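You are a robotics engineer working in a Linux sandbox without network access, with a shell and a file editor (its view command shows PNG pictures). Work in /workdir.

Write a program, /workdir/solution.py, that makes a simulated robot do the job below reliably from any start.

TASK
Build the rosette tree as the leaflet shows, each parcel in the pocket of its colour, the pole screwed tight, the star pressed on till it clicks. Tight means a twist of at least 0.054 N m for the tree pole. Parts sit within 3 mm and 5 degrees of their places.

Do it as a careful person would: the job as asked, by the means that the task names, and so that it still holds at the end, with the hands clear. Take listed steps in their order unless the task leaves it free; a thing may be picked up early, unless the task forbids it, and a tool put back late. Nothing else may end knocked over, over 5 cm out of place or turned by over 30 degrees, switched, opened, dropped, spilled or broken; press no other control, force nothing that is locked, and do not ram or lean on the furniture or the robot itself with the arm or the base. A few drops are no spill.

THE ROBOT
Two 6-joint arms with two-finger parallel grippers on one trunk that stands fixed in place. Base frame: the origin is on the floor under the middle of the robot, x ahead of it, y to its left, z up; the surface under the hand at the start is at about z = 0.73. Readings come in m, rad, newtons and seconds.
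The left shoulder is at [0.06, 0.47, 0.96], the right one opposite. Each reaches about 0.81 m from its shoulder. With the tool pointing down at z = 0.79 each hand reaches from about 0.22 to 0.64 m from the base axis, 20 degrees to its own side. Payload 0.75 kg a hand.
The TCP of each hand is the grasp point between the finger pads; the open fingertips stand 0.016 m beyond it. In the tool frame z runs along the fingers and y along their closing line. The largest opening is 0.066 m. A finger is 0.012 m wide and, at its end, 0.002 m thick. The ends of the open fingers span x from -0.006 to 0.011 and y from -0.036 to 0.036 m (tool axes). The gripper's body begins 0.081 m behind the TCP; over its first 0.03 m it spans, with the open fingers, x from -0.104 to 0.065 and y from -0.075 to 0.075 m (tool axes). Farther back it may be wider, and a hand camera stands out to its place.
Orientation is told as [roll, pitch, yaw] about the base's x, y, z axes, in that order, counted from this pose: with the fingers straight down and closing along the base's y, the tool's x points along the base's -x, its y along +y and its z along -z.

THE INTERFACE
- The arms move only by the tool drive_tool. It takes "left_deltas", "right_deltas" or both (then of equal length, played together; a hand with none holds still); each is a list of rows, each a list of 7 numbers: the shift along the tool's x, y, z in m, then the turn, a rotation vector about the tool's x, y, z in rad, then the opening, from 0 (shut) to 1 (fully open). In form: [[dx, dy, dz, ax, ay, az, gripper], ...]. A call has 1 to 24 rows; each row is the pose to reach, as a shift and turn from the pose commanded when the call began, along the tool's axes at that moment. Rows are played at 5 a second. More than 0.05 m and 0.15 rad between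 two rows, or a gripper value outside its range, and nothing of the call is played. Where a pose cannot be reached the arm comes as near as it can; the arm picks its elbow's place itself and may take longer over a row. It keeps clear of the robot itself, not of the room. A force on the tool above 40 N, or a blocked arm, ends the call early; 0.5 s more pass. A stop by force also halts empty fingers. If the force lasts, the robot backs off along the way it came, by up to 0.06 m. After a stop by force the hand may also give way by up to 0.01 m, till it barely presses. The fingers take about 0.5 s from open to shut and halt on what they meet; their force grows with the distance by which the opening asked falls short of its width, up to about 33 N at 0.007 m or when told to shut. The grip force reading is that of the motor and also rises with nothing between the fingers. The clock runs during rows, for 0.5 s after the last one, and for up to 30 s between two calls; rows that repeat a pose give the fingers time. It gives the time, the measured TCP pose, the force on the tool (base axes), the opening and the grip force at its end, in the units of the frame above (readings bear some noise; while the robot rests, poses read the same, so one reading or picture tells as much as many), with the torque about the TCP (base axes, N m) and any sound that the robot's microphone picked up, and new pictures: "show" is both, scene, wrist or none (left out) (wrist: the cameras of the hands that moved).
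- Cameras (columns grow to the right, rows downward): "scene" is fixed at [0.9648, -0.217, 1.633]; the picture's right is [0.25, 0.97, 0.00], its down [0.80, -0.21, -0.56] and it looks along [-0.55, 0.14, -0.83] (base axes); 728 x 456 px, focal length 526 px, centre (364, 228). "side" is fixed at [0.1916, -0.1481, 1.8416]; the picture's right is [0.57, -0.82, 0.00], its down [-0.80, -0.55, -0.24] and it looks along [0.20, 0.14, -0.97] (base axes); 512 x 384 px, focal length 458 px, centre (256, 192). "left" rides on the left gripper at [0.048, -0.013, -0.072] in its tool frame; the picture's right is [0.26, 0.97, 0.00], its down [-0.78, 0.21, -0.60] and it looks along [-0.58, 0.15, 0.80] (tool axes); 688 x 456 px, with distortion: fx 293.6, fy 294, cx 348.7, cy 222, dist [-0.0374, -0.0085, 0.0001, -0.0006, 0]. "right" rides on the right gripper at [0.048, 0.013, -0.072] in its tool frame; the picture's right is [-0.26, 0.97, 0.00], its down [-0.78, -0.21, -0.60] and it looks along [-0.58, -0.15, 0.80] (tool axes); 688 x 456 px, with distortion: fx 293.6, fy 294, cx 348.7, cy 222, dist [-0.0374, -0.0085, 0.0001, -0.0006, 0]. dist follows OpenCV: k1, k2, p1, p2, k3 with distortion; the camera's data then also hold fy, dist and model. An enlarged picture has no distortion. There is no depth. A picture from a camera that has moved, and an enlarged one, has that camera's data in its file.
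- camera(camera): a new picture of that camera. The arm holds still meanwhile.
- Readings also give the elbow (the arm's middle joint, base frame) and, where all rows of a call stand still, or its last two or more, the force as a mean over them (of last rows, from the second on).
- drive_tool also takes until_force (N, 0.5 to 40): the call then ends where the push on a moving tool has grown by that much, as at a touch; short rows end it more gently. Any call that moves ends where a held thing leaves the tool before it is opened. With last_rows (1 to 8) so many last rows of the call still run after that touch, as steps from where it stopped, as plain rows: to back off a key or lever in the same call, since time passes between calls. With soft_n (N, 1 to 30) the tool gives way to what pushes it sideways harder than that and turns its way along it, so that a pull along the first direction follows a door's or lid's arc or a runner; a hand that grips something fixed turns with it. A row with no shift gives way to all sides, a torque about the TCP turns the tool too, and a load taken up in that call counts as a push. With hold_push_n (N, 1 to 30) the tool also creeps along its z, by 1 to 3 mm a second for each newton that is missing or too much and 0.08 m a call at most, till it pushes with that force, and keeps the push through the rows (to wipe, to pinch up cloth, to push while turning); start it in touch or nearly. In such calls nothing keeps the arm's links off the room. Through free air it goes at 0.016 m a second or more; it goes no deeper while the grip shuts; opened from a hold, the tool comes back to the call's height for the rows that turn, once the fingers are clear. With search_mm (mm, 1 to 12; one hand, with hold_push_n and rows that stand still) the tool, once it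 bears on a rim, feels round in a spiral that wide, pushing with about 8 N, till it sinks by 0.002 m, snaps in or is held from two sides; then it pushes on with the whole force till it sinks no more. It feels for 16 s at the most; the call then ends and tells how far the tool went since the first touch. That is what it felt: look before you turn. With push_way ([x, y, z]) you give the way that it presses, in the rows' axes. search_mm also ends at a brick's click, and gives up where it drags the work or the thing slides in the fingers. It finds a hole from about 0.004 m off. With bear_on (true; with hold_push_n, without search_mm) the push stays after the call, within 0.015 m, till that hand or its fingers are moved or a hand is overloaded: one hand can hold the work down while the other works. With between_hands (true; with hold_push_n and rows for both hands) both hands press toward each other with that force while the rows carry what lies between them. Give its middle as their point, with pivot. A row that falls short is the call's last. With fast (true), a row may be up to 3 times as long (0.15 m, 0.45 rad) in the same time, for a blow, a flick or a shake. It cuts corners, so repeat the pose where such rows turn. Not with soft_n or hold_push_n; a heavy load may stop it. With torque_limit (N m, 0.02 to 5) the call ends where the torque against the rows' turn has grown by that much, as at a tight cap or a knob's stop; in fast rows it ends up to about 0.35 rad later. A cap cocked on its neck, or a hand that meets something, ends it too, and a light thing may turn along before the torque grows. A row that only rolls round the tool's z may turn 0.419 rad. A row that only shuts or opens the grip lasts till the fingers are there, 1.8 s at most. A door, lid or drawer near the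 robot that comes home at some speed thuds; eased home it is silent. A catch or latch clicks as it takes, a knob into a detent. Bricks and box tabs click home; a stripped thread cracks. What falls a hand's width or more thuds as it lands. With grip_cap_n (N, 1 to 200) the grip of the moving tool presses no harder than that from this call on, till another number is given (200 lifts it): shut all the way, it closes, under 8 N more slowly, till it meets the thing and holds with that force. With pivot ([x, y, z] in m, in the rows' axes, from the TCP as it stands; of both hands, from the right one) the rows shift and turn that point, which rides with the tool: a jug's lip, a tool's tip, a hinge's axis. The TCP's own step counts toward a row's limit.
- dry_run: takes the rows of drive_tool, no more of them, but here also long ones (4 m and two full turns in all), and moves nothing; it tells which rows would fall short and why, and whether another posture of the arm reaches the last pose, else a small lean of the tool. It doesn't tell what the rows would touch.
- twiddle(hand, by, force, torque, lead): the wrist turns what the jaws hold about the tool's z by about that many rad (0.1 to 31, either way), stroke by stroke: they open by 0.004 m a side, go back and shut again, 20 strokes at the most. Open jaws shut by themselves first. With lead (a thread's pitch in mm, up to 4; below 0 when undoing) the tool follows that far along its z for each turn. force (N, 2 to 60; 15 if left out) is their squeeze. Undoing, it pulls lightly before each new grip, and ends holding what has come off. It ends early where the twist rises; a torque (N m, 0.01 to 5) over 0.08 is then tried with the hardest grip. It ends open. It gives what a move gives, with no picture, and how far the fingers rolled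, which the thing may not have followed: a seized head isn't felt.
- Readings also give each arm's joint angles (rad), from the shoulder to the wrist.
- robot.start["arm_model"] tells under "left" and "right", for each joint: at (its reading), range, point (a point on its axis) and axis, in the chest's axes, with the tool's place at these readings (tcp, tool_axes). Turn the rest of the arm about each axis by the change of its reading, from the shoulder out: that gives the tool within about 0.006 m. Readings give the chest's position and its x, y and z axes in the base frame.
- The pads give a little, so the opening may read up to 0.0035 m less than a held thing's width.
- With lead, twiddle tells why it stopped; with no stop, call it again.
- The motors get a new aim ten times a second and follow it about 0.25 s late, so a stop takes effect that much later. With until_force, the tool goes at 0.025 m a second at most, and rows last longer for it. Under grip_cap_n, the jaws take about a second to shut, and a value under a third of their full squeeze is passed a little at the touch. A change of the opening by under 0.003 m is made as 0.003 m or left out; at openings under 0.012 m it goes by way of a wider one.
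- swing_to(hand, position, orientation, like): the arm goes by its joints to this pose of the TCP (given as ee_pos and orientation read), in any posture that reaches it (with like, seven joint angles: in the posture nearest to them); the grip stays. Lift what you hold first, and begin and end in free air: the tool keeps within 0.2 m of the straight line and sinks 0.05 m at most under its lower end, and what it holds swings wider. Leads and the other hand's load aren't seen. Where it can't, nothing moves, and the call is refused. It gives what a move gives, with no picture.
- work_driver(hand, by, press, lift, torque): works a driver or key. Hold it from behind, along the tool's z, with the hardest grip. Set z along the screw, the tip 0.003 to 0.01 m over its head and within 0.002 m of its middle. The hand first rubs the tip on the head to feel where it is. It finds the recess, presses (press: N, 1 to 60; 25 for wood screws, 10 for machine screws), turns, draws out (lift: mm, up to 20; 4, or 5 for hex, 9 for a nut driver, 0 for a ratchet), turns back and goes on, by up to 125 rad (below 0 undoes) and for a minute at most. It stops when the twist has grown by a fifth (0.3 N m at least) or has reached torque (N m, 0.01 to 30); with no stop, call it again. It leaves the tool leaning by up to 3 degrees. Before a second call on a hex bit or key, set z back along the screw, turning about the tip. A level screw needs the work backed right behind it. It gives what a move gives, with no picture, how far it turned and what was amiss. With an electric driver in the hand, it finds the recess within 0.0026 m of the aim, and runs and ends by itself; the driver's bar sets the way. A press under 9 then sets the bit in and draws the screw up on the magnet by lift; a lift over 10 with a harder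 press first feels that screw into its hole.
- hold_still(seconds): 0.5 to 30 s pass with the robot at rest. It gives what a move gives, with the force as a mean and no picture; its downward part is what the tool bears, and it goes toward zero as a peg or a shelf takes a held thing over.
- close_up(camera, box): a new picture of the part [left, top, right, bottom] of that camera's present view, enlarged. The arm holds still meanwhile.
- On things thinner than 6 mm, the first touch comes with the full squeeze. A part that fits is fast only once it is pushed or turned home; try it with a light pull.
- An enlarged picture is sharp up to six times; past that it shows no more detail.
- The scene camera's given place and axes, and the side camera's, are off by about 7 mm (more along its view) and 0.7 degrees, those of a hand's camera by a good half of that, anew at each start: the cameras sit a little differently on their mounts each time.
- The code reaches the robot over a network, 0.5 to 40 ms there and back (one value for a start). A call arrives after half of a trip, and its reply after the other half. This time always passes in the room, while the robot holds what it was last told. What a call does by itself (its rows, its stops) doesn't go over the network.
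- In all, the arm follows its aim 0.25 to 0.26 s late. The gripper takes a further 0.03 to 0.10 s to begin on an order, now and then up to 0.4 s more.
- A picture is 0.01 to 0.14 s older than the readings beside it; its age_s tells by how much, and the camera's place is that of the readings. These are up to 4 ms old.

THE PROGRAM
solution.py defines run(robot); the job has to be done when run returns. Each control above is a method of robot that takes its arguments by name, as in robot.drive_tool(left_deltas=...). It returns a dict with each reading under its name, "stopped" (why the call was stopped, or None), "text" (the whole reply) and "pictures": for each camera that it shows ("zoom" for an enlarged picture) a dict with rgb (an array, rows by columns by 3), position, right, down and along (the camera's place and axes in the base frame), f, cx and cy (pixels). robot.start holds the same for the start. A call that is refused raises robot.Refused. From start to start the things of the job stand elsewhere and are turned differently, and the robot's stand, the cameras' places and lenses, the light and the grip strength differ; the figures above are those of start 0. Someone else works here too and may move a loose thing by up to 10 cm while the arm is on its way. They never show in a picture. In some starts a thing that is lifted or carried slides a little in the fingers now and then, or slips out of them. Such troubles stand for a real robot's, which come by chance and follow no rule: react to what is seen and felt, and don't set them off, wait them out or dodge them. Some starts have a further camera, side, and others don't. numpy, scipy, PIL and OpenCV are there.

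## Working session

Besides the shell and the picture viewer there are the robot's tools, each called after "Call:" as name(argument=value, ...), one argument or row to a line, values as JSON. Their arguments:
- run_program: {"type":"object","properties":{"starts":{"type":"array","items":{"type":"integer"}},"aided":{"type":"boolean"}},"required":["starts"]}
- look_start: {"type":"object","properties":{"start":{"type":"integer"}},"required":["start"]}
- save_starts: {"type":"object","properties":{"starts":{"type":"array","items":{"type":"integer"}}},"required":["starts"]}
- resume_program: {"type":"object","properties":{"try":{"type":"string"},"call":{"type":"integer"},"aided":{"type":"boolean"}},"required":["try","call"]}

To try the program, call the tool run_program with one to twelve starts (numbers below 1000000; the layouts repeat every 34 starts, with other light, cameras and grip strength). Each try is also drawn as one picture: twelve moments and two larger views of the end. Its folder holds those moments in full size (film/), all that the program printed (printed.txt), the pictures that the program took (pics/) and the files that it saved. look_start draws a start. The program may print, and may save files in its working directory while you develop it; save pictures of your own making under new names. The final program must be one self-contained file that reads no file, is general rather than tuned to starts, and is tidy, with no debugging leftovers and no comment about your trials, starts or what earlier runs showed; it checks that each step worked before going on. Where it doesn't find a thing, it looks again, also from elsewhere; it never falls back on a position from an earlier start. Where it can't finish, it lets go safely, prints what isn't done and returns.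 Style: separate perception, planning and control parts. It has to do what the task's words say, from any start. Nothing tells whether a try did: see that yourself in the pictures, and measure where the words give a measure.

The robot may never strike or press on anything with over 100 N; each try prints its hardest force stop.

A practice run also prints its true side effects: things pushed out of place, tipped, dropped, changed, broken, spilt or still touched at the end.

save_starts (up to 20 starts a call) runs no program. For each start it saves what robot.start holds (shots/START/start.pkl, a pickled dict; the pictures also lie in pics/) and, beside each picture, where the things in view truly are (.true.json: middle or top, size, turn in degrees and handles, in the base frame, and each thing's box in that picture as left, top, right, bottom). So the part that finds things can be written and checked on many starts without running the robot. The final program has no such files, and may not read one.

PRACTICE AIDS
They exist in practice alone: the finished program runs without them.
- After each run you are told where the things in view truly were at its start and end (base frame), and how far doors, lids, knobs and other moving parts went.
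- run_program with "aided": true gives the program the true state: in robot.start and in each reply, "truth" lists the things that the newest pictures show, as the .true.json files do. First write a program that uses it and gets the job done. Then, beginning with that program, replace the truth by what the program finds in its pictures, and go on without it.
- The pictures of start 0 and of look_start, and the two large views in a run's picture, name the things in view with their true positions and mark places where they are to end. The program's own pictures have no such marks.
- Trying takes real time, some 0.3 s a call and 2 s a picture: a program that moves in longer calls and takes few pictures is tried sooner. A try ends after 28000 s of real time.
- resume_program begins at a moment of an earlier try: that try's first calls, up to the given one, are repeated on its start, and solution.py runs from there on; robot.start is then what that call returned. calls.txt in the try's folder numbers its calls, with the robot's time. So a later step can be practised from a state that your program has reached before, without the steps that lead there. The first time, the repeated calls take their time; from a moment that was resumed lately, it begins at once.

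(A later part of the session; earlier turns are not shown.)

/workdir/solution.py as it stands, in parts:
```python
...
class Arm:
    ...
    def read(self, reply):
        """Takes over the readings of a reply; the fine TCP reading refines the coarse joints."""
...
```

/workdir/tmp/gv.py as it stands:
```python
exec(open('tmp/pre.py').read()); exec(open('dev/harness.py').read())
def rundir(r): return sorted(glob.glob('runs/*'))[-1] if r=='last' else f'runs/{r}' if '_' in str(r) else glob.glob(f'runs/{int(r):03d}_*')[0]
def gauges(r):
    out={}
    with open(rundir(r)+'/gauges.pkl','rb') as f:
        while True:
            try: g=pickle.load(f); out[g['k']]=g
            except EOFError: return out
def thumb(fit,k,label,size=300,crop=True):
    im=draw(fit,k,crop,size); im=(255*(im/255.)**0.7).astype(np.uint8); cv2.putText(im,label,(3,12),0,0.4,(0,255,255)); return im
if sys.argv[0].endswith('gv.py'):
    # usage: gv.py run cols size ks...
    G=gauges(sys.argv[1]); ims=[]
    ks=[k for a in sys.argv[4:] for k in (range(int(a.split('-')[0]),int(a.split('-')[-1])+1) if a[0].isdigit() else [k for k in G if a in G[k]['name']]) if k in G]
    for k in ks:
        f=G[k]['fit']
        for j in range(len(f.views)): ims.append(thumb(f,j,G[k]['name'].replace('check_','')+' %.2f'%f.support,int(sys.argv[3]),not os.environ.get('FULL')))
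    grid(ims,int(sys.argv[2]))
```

```bash
cd /workdir; cat src/30_views.py src/35_fit.py src/40_map.py
```

```text
# =============================================================================================
# Perception: pictures and self-calibration
# =============================================================================================

class View:
    """A picture with its camera; `read` is the camera's pose as told, `pose` the true one."""

    def __init__(self, picture, side):
        self.side = side
        self.rgb = np.ascontiguousarray(picture["rgb"])
        f = picture["f"]
        self.K = np.array([[f, 0, picture["cx"]], [0, picture.get("fy", f), picture["cy"]], [0, 0, 1.0]])
        self.dist = np.array(picture.get("dist", np.zeros(5)), float)
        axes = np.array([picture["right"], picture["down"], picture["along"]]).T
        self.read = self.pose = Pose(Rotation.from_matrix(axes).as_matrix(), picture["position"])
        self.size = self.rgb.shape[1::-1]
        self.screens = []

    def moved(self, change):
        """The same picture with a corrected camera pose; what screens the camera rides along."""
        view = copy.copy(self)
        view.pose, view.screens = change @ self.pose, [(solid, change @ pose) for solid, pose in self.screens]
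        return view

    def blurred(self, sigma):
        return self.blurred_to(max(-1, round(2 * math.log2(sigma))))

    @functools.lru_cache(8)
    def blurred_to(self, half_octaves):
        return cv2.GaussianBlur(self.rgb.astype(np.float32), (0, 0), 2 ** (half_octaves / 2))

    def project(self, points):
        """Pixels of world points; those behind or far beside the camera land outside."""
        local = (np.asarray(points) - self.pose.p) @ self.pose.R
        xy = local[..., :2] / np.maximum(local[..., 2:], 1e-4)
        r2 = np.minimum((xy ** 2).sum(-1, keepdims=True), 3.0)
        xy = xy * (1 + r2 * (self.dist[0] + r2 * self.dist[1]))
        return xy * [self.K[0, 0], self.K[1, 1]] + self.K[:2, 2]

    def normalised(self, pixels):
        pixels = np.asarray(pixels, float).reshape(-1, 1, 2)
        return cv2.undistortPointsIter(pixels, self.K, self.dist, None, None, (3, 20, 1e-9))[:, 0]

    def rays(self, pixels):
        xy = self.normalised(pixels)
        return unit(np.c_[xy, np.ones(len(xy))]) @ self.pose.R.T

    def onto_level(self, pixels, height):
        rays = self.rays(pixels)
        return self.pose.p + rays * ((height - self.pose.p[2]) / rays[:, 2:])

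    def inside(self, pixels, border=0):
        return ((pixels >= border) & (pixels <= np.array(self.size) - 1 - border)).all(-1)


def find_features(view, sift):
    """SIFT features away from the black fingers: normalised places and descriptors."""
    grey = cv2.cvtColor(view.rgb, cv2.COLOR_RGB2GRAY)
    bright = np.percentile(grey, 80)
    dark = (cv2.GaussianBlur(view.rgb.max(2), (0, 0), 1.5) < 0.33 * bright).astype(np.uint8)
    dark = cv2.dilate(cv2.morphologyEx(dark, cv2.MORPH_OPEN, np.ones((15, 15))), np.ones((17, 17)))
    keys, descriptors = sift.detectAndCompute(cv2.convertScaleAbs(grey, alpha=140 / bright), 1 - dark)
    return view.normalised([k.pt for k in keys]), np.sqrt(descriptors / descriptors.sum(1, keepdims=True))


def match_features(first, second):
    """Index pairs of features that look alike and agree on one relative pose."""
    distance = np.sqrt(np.maximum(2 - 2 * first[1] @ second[1].T, 0))
    best, nearest = distance.argmin(1), np.partition(distance, 1, axis=1)
    mutual = distance.argmin(0)[best] == np.arange(len(best))
    a = np.flatnonzero((nearest[:, 0] < 0.78 * nearest[:, 1]) & mutual)
    if len(a) < 16:
        return []
    _, agree = cv2.findEssentialMat(first[0][a], second[0][best[a]], np.eye(3), cv2.USAC_FAST, 0.99, 0.003, 300)
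    if agree is None or agree.sum() < 12:
        return []
    a = a[agree.ravel() > 0]
    return zip(a, best[a])


def find_tracks(views):
    """Features seen in three views or more, as arrays: view index, track index, normalised place."""
    sift = cv2.SIFT_create(1000, contrastThreshold=0.02, enable_precise_upscale=True)
    features = [find_features(view, sift) for view in views]
    track_of = {}
    for i, j in itertools.combinations(range(len(views)), 2):
        for a, b in match_features(features[i], features[j]):
            one, other = track_of.setdefault((i, a), {i: a}), track_of.setdefault((j, b), {j: b})
            if not one.keys() & other.keys():
                one.update(other)
                track_of.update(dict.fromkeys(other.items(), one))
    tracks = [t for t in {id(t): t for t in track_of.values()}.values() if len(t) >= 3]
    seen = [(i, k, features[i][0][a]) for k, track in enumerate(tracks) for i, a in track.items()]
    return tuple(np.array(column) for column in zip(*seen))


def sum_by(index, values):
    total = np.zeros((index.max() + 1,) + values.shape[1:])
    np.add.at(total, index, values)
    return total


def calibrate(arms, views):
    """Finds each arm's encoder offsets and its camera's mounting error by bundle adjustment.

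    Gives the features' places in the world.
    """
    view_of, track_of, seen = find_tracks(views)
    prior = np.tile([0.03, 0.02, 0.02, 0.06, 0.06, 0.06] + [0.004] * 3 + [0.007] * 2, len(arms))

    def cameras(x):
        for arm, error in zip(arms.values(), x.reshape(len(arms), -1)):
            arm.offsets, arm.lens_error = error[:6].copy(), Pose(rot_exp([*error[9:], 0]), error[6:9])
        poses = [arms[v.side].true_camera(v) for v in views]
        return np.array([c.p for c in poses]), np.array([c.R for c in poses])

    x = np.zeros(len(prior))
    P, R = cameras(x)
    rays = unit(np.einsum("nij,nj->ni", R[view_of], np.c_[seen, np.ones(len(seen))]))
    across = np.eye(3) - rays[:, :, None] * rays[:, None, :]
    points = np.linalg.solve(sum_by(track_of, across + 1e-3 * np.eye(3)),
                             sum_by(track_of, across @ P[view_of][..., None] + 1e-3 * (P[view_of] + 0.4 * rays)[..., None]))[..., 0]
    f = views[0].K[0, 0]
    for step in range(14):
        P, R = cameras(x)
        moves = [cameras(x + 1e-6 * e) for e in np.eye(len(x))]
        by_error = np.stack([np.c_[p - P, rot_log(r @ R.transpose(0, 2, 1))] for p, r in moves], -1) / 1e-6
        offset = points[track_of] - P[view_of]
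        local = np.einsum("nji,nj->ni", R[view_of], offset)
        depth = np.maximum(local[:, 2:], 0.03)
        miss = (local[:, :2] / depth - seen) * f
        slope = np.concatenate([np.tile(np.eye(2), (len(miss), 1, 1)), -(local[:, :2] / depth)[..., None]], 2)
        J_point = f / depth[..., None] * slope @ R[view_of].transpose(0, 2, 1)
        J_error = np.concatenate([-J_point, np.cross(J_point, offset[:, None])], 2) @ by_error[view_of]
        size = np.linalg.norm(miss, axis=1)
        weight = ((local[:, 2] > 0.03) / (1 + (size / max(0.6, 16 * 0.6 ** step)) ** 2) / 0.25)[:, None, None]
        to_error, to_point = (weight * J_error).transpose(0, 2, 1), (weight * J_point).transpose(0, 2, 1)
        inverse = np.linalg.inv(sum_by(track_of, to_point @ J_point) + 100 * np.eye(3))
        coupling, pull = sum_by(track_of, to_error @ J_point), sum_by(track_of, to_point @ miss[..., None])
        reduced = coupling @ inverse
        H = (to_error @ J_error).sum(0) + np.diag(prior ** -2) - (reduced @ coupling.transpose(0, 2, 1)).sum(0)
        g = (to_error @ miss[..., None]).sum(0)[:, 0] + x / prior ** 2 - (reduced @ pull).sum(0)[:, 0]
        change = -np.linalg.solve(H, g)
        points -= (inverse @ (pull + (change @ coupling)[..., None]))[..., 0]
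        x += change
    for view, p, r in zip(views, *cameras(x)):
        view.pose, view.tool = Pose(r, p), arms[view.side].links.forward(view.motor + arms[view.side].offsets)
    return points[sum_by(track_of, 1.0 * (size < 1)) >= 3]
# =============================================================================================
# Perception: fitting a shape's edges to pictures
# =============================================================================================

def sample(image, pixels):
    pixels = pixels.astype(np.float32)
    return cv2.remap(image, pixels[..., 0], pixels[..., 1], cv2.INTER_LINEAR, borderMode=cv2.BORDER_REPLICATE)


def in_sight(view, points, screens, border=4):
    """Which points are in a picture and not behind any of the screens, each a solid with its pose."""
    seen = view.inside(view.project(points), border)
    for screen, place in screens:
        back = place.inverse()
        seen &= ~screen.hides(back.apply(points), back.apply(view.pose.p))
    return seen


class Edges:
    """A solid's outline in one view: pixels, their normals, and how they follow a change of pose."""

    def __init__(self, solid, pose, view, spacing, screens):
        eye = view.pose.p
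        points, along = solid.outline(pose.inverse().apply(eye), spacing)
        points, along = pose.apply(points), along @ pose.R.T
        seen = in_sight(view, points, screens)
        points, along, self.pixels = points[seen], along[seen], view.project(points[seen])
        slope = (view.project(points[:, None] + 1e-5 * np.eye(3)) - self.pixels[:, None]) / 1e-5
        self.by_pose = np.concatenate([slope, np.cross((points - pose.p)[:, :, None], slope, axis=1)], 1)
        tangent = np.einsum("ni,nij->nj", along, slope)
        self.normals = unit(tangent[:, ::-1] * [1, -1] + 1e-9)
        self.scale = view.K[0, 0] / np.linalg.norm(points - eye, axis=1)
        self.weights = np.minimum(np.linalg.norm(tangent, axis=1) / self.scale, 1)
        self.view = view

    def profiles(self, reach, count=15):
        """The strength of the picture's edges at offsets, in pixels, across the outline."""
        step = max(0.5, reach * np.median(self.scale) / count)
        image = self.view.blurred(0.8 * step)
        offsets = np.arange(-count - 1, count + 2) * step
        colours = sample(image, self.pixels[:, None] + offsets[:, None] * self.normals[:, None])
        change = colours[:, 2:] - colours[:, :-2]
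        change = np.linalg.norm(change + 1.5 * (change - change.mean(2, keepdims=True)), axis=2)
        return offsets[1:-1], change, colours.mean(2)[:, 1:-1] + 25

    def find(self, reach):
        """For each point the offset of the likeliest edge, and its weight."""
        offsets, change, brightness = self.profiles(reach)
        strength = change / brightness
        strength = strength / (strength + 0.25)
        peak = (change[:, 1:-1] >= change[:, :-2]) & (change[:, 1:-1] > change[:, 2:])
        score = (strength ** 2 * np.exp(-2 * (offsets / offsets[-1]) ** 2))[:, 1:-1] * peak
        rows, best = np.arange(len(score)), score.argmax(1) + 1
        a, b, c = (change[rows, best + k] for k in (-1, 0, 1))
        fine = np.clip(0.5 * (c - a) / np.maximum(2 * b - a - c, 1e-6), -0.5, 0.5)
        return offsets[best] + fine * (offsets[1] - offsets[0]), strength[rows, best] * peak.any(1)

    def evidence(self, changes, grain):
        """How well the outline lies on edges after each of many small changes of pose."""
        step = max(1.0, grain * np.median(self.scale))
        image = self.view.blurred(0.7 * step)
        pixels = self.pixels + np.einsum("ki,nij->knj", changes, self.by_pose)
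        one, other = (sample(image, pixels + side * step * self.normals) for side in (-1, 1))
        change = one - other
        change = np.linalg.norm(change + 1.5 * (change - change.mean(2, keepdims=True)), axis=2)
        strength = change / ((one + other).mean(2) / 2 + 25)
        return (strength / (strength + 0.5) * self.view.inside(pixels)) @ self.weights


class Fit:
    """A solid's pose as found in some views; `support` is the share of its outline that is there."""

    LEAST_OUTLINE = 0.03

    def __init__(self, solid, views, pose, spread, spacing=0.001, screens=()):
        """`spread` is how far the pose may be from the guess: shifts and turns in base axes, or their covariance."""
        self.solid, self.views, self.spread, self.spacing = solid, views, spread, spacing
        self.guess = self.pose = pose
        self.prior = np.diag(np.array(spread, float) ** -2) if np.ndim(spread) == 1 else np.linalg.inv(spread)
        self.screens = [[*screens, *view.screens] for view in views]
        self.support = self.score = 0.0

    def edges(self):
        found = [Edges(self.solid, self.pose, v, self.spacing, s) for v, s in zip(self.views, self.screens)]
        return [edges for edges in found if len(edges.pixels)]

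    def move(self, change):
        self.pose = Pose(rot_exp(change[3:]) @ self.pose.R, self.pose.p + change[:3])

    def search(self, radius, grain, axes=np.eye(3)[:2], turns=np.zeros((1, 3))):
        """Tries all shifts within a radius along two axes, each with some small turns."""
        steps = np.arange(-int(radius / grain), int(radius / grain) + 1) * grain
        shifts = np.array([s for s in itertools.product(steps, steps) if math.hypot(*s) <= radius]) @ axes
        changes, edges = np.c_[np.repeat(shifts, len(turns), 0), np.tile(turns, (len(shifts), 1))], self.edges()
        if edges:
            scores = sum(e.evidence(changes, grain) for e in edges) / max(
                sum(e.weights.sum() for e in edges), self.LEAST_OUTLINE / self.spacing)
            self.move(changes[scores.argmax()])
            self.score, self.guess = scores.max(), self.pose
        return self

    def refine(self, reaches=(0.002, 0.0012, 0.0007, 0.0005)):
        for reach in reaches:
            edges = self.edges()
            if not edges:
                break
            found = [e.find(reach) for e in edges]
            scale = np.concatenate([e.scale for e in edges])
            miss = np.concatenate([offsets for offsets, _ in found]) / scale
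            strength = np.concatenate([strength for _, strength in found])
            share = np.concatenate([e.weights for e in edges])
            J = np.concatenate([np.einsum("nij,nj->ni", e.by_pose, e.normals) for e in edges]) / scale[:, None]
            drift = np.r_[self.pose.p - self.guess.p, rot_log(self.pose.R @ self.guess.R.T)]
            change, noise = np.zeros(6), np.hypot(0.0002, 1 / scale)
            for width in (0.6, 0.4, 0.3, 0.25):
                left = miss - J @ change
                weight = share * strength / noise ** 2 / (1 + (left / np.maximum(width * reach, 0.5 / scale)) ** 2) ** 2
                self.information = J.T @ (weight[:, None] * J) + self.prior
                change = np.linalg.solve(self.information, J.T @ (weight * miss) - self.prior @ drift)
            self.move(change)
            there = (np.abs(miss - J @ change) < noise) & (strength > 0.25)
            self.support = there @ share / max(share.sum(), self.LEAST_OUTLINE / self.spacing)
        return self


def best_refined(fits, count):
    """The best supported fit among so many of those that have scored highest in their search."""
    fits = sorted(fits, key=lambda fit: -fit.score)[:count]
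    return max((fit.refine((0.003, 0.002, 0.0012, 0.0008)) for fit in fits), key=lambda fit: fit.support)


def best_fit(solid, views, guesses, reach, screens=()):
    """The best supported fit of a solid that starts from one of several poses with their spreads."""
    fits = [Fit(solid, views, pose, spread, 0.002, screens).search(reach, 0.002) for pose, spread in guesses]
    return best_refined(fits, 4 + len(fits) // 12)


def clearly_better(fit, rival, margin):
    return rival if rival.support > fit.support + margin else fit
# =============================================================================================
# Perception: the table seen from above
# =============================================================================================

def colour_cast(views):
    """One camera's colour cast, as logarithms, from the grey mat that fills the table's middle."""
    middle = np.stack(np.meshgrid(np.linspace(0.35, 0.6, 40), np.linspace(-0.25, 0.1, 60), MAT), -1)[:, :, 0]
    colours = []
    for view in views:
        pixels = view.project(middle)
        colours.append(sample(view.rgb, pixels)[sample(clear_share(view), pixels) > 127])
    colours = np.log(np.concatenate(colours) + 6.0)
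    return np.median(colours - colours[:, 1:2], 0).astype(np.float32)


def clear_share(view, screens=()):
    """An image that fades from 255 to 0 towards the picture's border and towards what screens it."""
    clear = np.pad(np.ones((view.size[1] - 2, view.size[0] - 2), np.uint8), 1)
    for solid, pose in [*view.screens, *screens]:
        quads = pose.apply(solid.quads)
        ahead = ((quads - view.pose.p) @ view.pose.R[:, 2] > 0.005).all(1)
        for quad in view.project(quads[ahead]):
            cv2.fillConvexPoly(clear, quad.astype(np.int32), 0)
    return np.uint8(255 * np.clip((cv2.distanceTransform(clear, cv2.DIST_L2, 3) - 4) / 40, 0, 1) ** 2)


def kernel(radius, inner=-1):
    """Offsets, as complex numbers, and weights that average over a disc or a ring of cells."""
    steps = np.arange(-int(radius), int(radius) + 1)
    offsets = steps[:, None] + 1j * steps
    within = (abs(offsets) <= radius) & (abs(offsets) > inner)
    return offsets, (within / within.sum()).astype(np.float32)


def mean_within(image, radius, inner=-1):
    return cv2.filter2D(image, -1, kernel(radius, inner)[1])


class TopView:
    """Many pictures merged into one map of the table, a millimetre to the cell.

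    Colours are logarithms, counted from those of the mat: `tint` has red over green as its real
    and blue over green as its imaginary part. Things are sharp at the height that it is made for.
    """

    CORNER, SHAPE, COARSE = np.array([0.14, -0.70]), (720, 1280), 8
    TINTS = {"red": 0.8 + 0.08j, "blue": -0.27 + 0.46j, "green": -0.6 - 0.3j, "gold": 0.27 - 0.9j,
             "brown": 0.31 - 0.28j, "wood": 0.15 - 0.21j}

    def __init__(self, layers, height):
        """Each layer is a view with its clear share and the logarithm of the mat's colour in it."""
        rows, columns = (np.arange(0, n, self.COARSE) + (self.COARSE - 1) / 2 for n in self.SHAPE)
        xy = self.place(np.stack(np.meshgrid(rows, columns, indexing="ij"), -1))
        points = np.concatenate([xy, np.full(xy.shape[:2] + (1,), height)], -1)
        colours, total = np.zeros(self.SHAPE + (3,), np.float32), np.full(self.SHAPE, 1e-4, np.float32)
        for view, clear, grey in layers:
            rays = points - view.pose.p
            distance = np.linalg.norm(rays, axis=2)
            pixels = self.fine(view.project(points))
            weight = sample(clear, pixels) * self.fine((rays[..., 2] / distance) ** 6 / distance ** 3 / 255)
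            logarithm = cv2.LUT(view.rgb, np.float32(np.log(np.arange(256) + 6)[None, :, None] - grey))
            colours += sample(logarithm, pixels) * weight[..., None]
            total += weight
        red, green, blue = np.moveaxis(colours / total[..., None], -1, 0)
        self.light, self.tint = (red + green + blue) / 3, red - green + 1j * (blue - green)
        self.seen = total > 0.01

    def fine(self, grid):
        return cv2.resize(grid.astype(np.float32), self.SHAPE[::-1])

    @classmethod
    def place(cls, cell):
        return cls.CORNER + np.asarray(cell) / 1000

    @classmethod
    def cell(cls, place):
        return np.round((np.asarray(place)[..., :2] - cls.CORNER) * 1000).astype(int)

    def share(self, colour):
        """How much of each cell has a colour."""
        relative = self.tint / np.complex64(self.TINTS[colour])
        share = np.clip(relative.real, 0, 1) * np.exp(-(np.angle(relative) / 0.45) ** 2)
        return share * np.clip(-2.5 * self.light - 0.75, 0, 1) if colour == "brown" else share

    def holes(self):
        """How much each cell looks like the dark bore of a light hub."""
        return np.clip(mean_within(self.light, 10, 7) - mean_within(self.light, 4), 0, 0.4)

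    def rim(self, place, radius):
        """How much the colour changes across most of a circle."""
        angles = np.arange(180).reshape(18, 10) * np.pi / 90
        circle = np.stack([np.sin(angles), np.cos(angles)], -1)
        inner, outer = (np.array([sample(layer, self.cell(place)[::-1] + (1000 * radius + offset) * circle).mean(1)
                                  for layer in (self.light / 3, self.tint.real.copy(), self.tint.imag.copy())]) for offset in (-6, 6))
        return np.median(np.linalg.norm(inner - outer, axis=0))

    def spokes(self, radius, inner):
        """How well the brightness in a ring round each cell runs in straight lines to that cell."""
        light = cv2.GaussianBlur(self.light, (0, 0), 0.8)
        slope = (cv2.Sobel(light, -1, 0, 1) + 1j * cv2.Sobel(light, -1, 1, 0)) ** 2
        grain = cv2.GaussianBlur(np.dstack([slope.real, slope.imag, abs(slope)]), (0, 0), 1.5)
        offsets, weights = kernel(radius, inner)
        across = -np.exp(2j * np.angle(offsets)) * weights
        return sum(cv2.filter2D(grain[..., k] / (grain[..., 2] + 0.004), -1, part.astype(np.float32))
                   for k, part in enumerate((across.real, across.imag)))
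```

```bash
cd /workdir; cat dev/build.sh; dev/build.sh; python3 - <<'E'
import ast,re,collections
src=open('solution.py').read(); t=ast.parse(src)
defs=collections.Counter(); uses=collections.Counter()
for n in ast.walk(t):
    if isinstance(n,(ast.FunctionDef,ast.ClassDef)): defs[n.name]+=1
    elif isinstance(n,ast.Name): (defs if isinstance(n.ctx,ast.Store) else uses)[n.id]+=1
    elif isinstance(n,ast.Attribute): (defs if isinstance(n.ctx,ast.Store) else uses)[n.attr]+=1
    elif isinstance(n,ast.alias): defs[(n.asname or n.name)]+=1
print('unused',[d for d in defs if not uses[d]])
for f in ast.walk(t):
    if isinstance(f,ast.FunctionDef):
        st={n.id for n in ast.walk(f) if isinstance(n,ast.Name) and isinstance(n.ctx,ast.Store)}|{a.arg for a in f.args.args}
        ld={n.id for n in ast.walk(f) if isinstance(n,ast.Name) and isinstance(n.ctx,ast.Load)}
        u=st-ld-{'_','self'}
        if u: print(f.name,u)
print(len(src.splitlines()),max(map(len,src.splitlines())),sum(len(l)>120 for l in src.splitlines()),sum(len(l)>130 for l in src.splitlines()))
E
sed -n 108,125p src/65_build.py
```

```text
#!/bin/bash
# usage: build.sh [dev files...]
cd /workdir
python3 - "$@" <<'P'
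import glob,sys
parts=[open(f).read().strip('\n') for f in sorted(glob.glob('src/*.py'))]
if len(sys.argv)>1: parts+=[open('dev/devtools.py').read()]+[open(f).read() for f in sys.argv[1:]]
open('solution.py','w').write('\n\n\n'.join(parts)+'\n')
P
python3 -m py_compile solution.py
unused ['__matmul__', 'CUP', 'onto_level', '__doc__', '_', 'areas']
gripped {'width', 'phase'}
2595 141 37 7
        held = arm.pose @ arm.hold
        views = [anchored_on_base(view, scene, [(POLE, held)]) for view in views]
        screens = [*scene.others(), (BASE, scene.base)]
        fit = gauge_crosswise(POLE_FOOT, views, held @ foot, [0.004] * 3 + [0.05, 0.05, 0.001], 0.012, screens)
        if fit.support < 0.5:
            raise Trouble("the pole's foot is not in sight")
        shift = self.adopt(arm, fit.pose @ foot.inverse())
        arm.hold = arm.pose.inverse() @ (arm.pose @ arm.hold).shifted(-shift[2] * UP)
        scene.move_base(scene.base.shifted(shift * [1, 1, 0]))

    def pole_gap(self, watcher):
        """How high the foot of the pole stands over the base."""
        scene = self.scene
        view = anchored_on_base(watcher.look(scene.base.p + 0.02 * UP, 0.05), scene)
        return gauge_gap(view, scene.base, scene.others(scene.pole) + view.screens)

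    def seat_pole(self, arm, run):
        """Sets the pole's stud into the base while the other hand watches, and screws it tight."""
```

```bash
cd /workdir; grep -n "\.materials\|\.areas\|\.rays(\|onto_level\|CUP\b\|\.information\|\.lofts\|FULL_OPENING\b" src/*.py | cut -c1-110 | grep -v FULL_OPENING; echo; awk 'length>120 {print FILENAME":"FNR": "$0}' src/*.py; grep -n "CUP\|onto_level\|\.rays(\|\.areas\|\.materials" dev/*.py tmp/mock.py tmp/d3.py | cut -c1-100
```

```text
src/15_shapes.py:14:        self.lofts, quads, materials, edges, sides = lofts, [], [], [], []
src/15_shapes.py:26:        self.quads, self.materials = np.array(quads), np.array(materials, object)
src/15_shapes.py:28:        self.areas, self.normals = np.linalg.norm(normals, axis=1) / 2, unit(normals)
src/15_shapes.py:39:        return Solid(*self.lofts, *((pose.apply(rings), bands) for other, pose in others f
src/15_shapes.py:43:        return Solid(*((rings * [1, factor, 1], bands) for rings, bands in self.lofts))
src/15_shapes.py:107:CUP = Solid(lathe([(0, -32), (14, -32), (14, 0), (6.3, 0), (6.3, -20)], ["wood"] * 3 + ["
src/20_control.py:94:        return {f"{self.side}_deltas": np.array([[*s.p, *rot_log(s.R), self.opening / FUL
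src/30_views.py:48:    def onto_level(self, pixels, height):
src/30_views.py:49:        rays = self.rays(pixels)
src/35_fit.py:118:                self.information = J.T @ (weight[:, None] * J) + self.prior
src/35_fit.py:119:                change = np.linalg.solve(self.information, J.T @ (weight * miss) - self.prio

src/15_shapes.py:39:         return Solid(*self.lofts, *((pose.apply(rings), bands) for other, pose in others for rings, bands in other.lofts))
src/15_shapes.py:97: CROSS = [rot_z(k * np.pi / 2)[:2, :2] @ corner for k in range(4) for corner in [(13.1, -2.05), (13.1, 2.05), (2.05, 2.05)]]
src/20_control.py:94:         return {f"{self.side}_deltas": np.array([[*s.p, *rot_log(s.R), self.opening / FULL_OPENING] for s in steps]).tolist()}
src/20_control.py:168:         return [q - self.offsets - self.lag(q, np.clip((q - before) / self.AT_REST / 2, -1, 1)) for before, q in zip(path, path[1:])]
src/20_control.py:186:         ours, theirs = (arm.leading(arm.path(arm.pose.turned(turn, centres[arm]) for turn in turns)) for arm in (self, self.mate))
src/20_control.py:229:         """Steps down until it is in line with a pose, whether the point is held up at the height `rim` or gets beyond."""
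src/30_views.py:122:                              sum_by(track_of, across @ P[view_of][..., None] + 1e-3 * (P[view_of] + 0.4 * rays)[..., None]))[..., 0]
src/40_map.py:94:                                   for layer in (self.light / 3, self.tint.real.copy(), self.tint.imag.copy())]) for offset in (-6, 6))
src/42_parts.py:97:               for pad, depth, more in [(10, 6, 0), (10, 2, 1), (17, 9, 3)] for skew in (0, -0.15, 0.15, -0.3, 0.3, -0.5, 0.5)]
src/42_parts.py:107:     twin_grasps = [[Grasp(cost, 14, lean, (3.5, pad), -depth) for lean, pad, cost in [(1.4, 6, 0), (1.75, 7, 1), (1.6, 11, 3), (1.8, 11, 3)]]
src/42_parts.py:223:             pockets = [self.base @ Pose(None, floor + UP * part.height) for colour, floor in POCKETS if colour == part.colour]
src/42_parts.py:254:         return fixed + [shape for part in self.loose() if part.pose and part is not but for shape in part.blocks_at(part.pose)]
src/45_finder.py:32:             self.layers.append((view, clear_share(view, screens), casts[view.side] + np.percentile(logarithm.mean(1), 70)))
src/45_finder.py:130:             if fit.support > 0.55 * part.sure and all(np.linalg.norm(xy - place) > 0.015 for place in self.scene.refuted):
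src/47_gauge.py:23:             fit = Fit(solid, views, fit.pose, spread, screens=screens).search(0.006, 0.0007, np.array([ray, side])).refine()
src/47_gauge.py:51:     """From fits to one view each, how far a solid's point is from where the lines of sight meet, and how each one misses."""
src/47_gauge.py:56:     met = np.linalg.solve(sum(weights) + 0.005 * np.eye(3), sum(weight @ shift for weight, shift in zip(weights, shifts)))
src/47_gauge.py:75:     rivals = [attempt(pose.turned(rot_exp(angle * closing), pads), fit.spread) for angle in (-0.6, -0.4, -0.2, -0.1, 0.1, 0.2, 0.4, 0.6)]
src/47_gauge.py:96:         start, turns = pose.turned(rot_exp(angle * closing), tool.apply(PADS)), np.outer(np.arange(-2, 3) * 0.04, closing)
src/47_gauge.py:97:         fits = [Fit(solid, [view], start.shifted(depth * axes[0]), spread, 0.002, screens).search(0.009, 0.0015, axes[1:], turns)
src/47_gauge.py:103:     fits = [Fit(fit.solid.squashed(factor), [view], fit.pose, spread, screens=screens) for factor in np.linspace(0.94, 1.06, 5)]
src/50_plan.py:69:     strains = np.array([(stretch - 0.56) / 0.022, (0.5 - bend) / 0.2, (run[:, 1].max() - links.limits[1, 1]) / 0.04 + 2])
src/50_plan.py:77:     postures = [links.inverse(tool.shifted(np.array(shift) @ axes), q) for shift in shifts] + [np.r_[q[0], -0.55, 1.7, q[3:]]]
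src/52_sights.py:61:     pairs = itertools.product(options, [(insight(arm, last, targets, screens), [])]) if last else itertools.combinations(options, 2)
src/55_choose.py:59:         afloat = np.clip(Room(scene.ground()).distances(lying.apply(part.solid.quads.reshape(-1, 3))).min(), -0.01, 0.003)
src/55_choose.py:99:             candidates = [[backed_off(arc[0]), *arc, backed_off(arc[-1])] for arc in self.arcs(grasp.pose.inverse(), count)]
src/55_choose.py:103:         for arms, levels in itertools.product(itertools.permutations(self.arms), itertools.permutations(scene.pole.twin_grasps)):
src/60_crew.py:115:         stops = vantages(arm, self.planner.room(arm), tools, run.joints[0], targets, self.scene.others(part), run.poses[-1])
src/60_crew.py:141:         """Lays the held part on a spot, or on free mat, or else where it came from, however it has slid in the fingers."""
src/60_crew.py:151:         tool = tool.shifted(np.r_[(lying.apply(part.tip) - (tool @ arm.hold).apply(part.tip))[:2], meant[:, 2].min() - foot[:, 2].min()])
src/65_build.py:47:                 stops = vantages(arm, self.planner.room(arm), poses_facing(arm, middle), None, [(part.solid, pose)], screens)
src/65_build.py:56:         stops = vantages(watcher, room, tools, None, targets, [*self.scene.others(self.scene.pole), *run.arm.hand, *screens])
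src/65_build.py:60:         """Takes over the held part's tilt as the other hand saw it; gives the shift from that hand's world into this one's."""
src/65_build.py:197:         """Turns the pole with both hands until their pads slip, for one hand's slip at little more than the twist asked."""
src/65_build.py:232:         middle, radius, shown = top.p + tall / 2 * UP, max(0.04 + tall / 2, part.radius), (part.gripped(arm.width, 0), held)
src/65_build.py:237:         changes = [bearings(view, POLE_TOP, top, 0.3, [*scene.others(scene.pole), (part.solid, held)]) for view in views]
src/65_build.py:238:         shift = self.adopt(arm, self.gauge_from_aside(arm, [view.moved(change) for view, change in zip(views, changes)]))
dev/harness.py:18:    for n in 'POLE_HEEL BEAD TRUNK POLE POLE_TOP POLE_FOOT PARCEL BASE STAR CUP'.s
```

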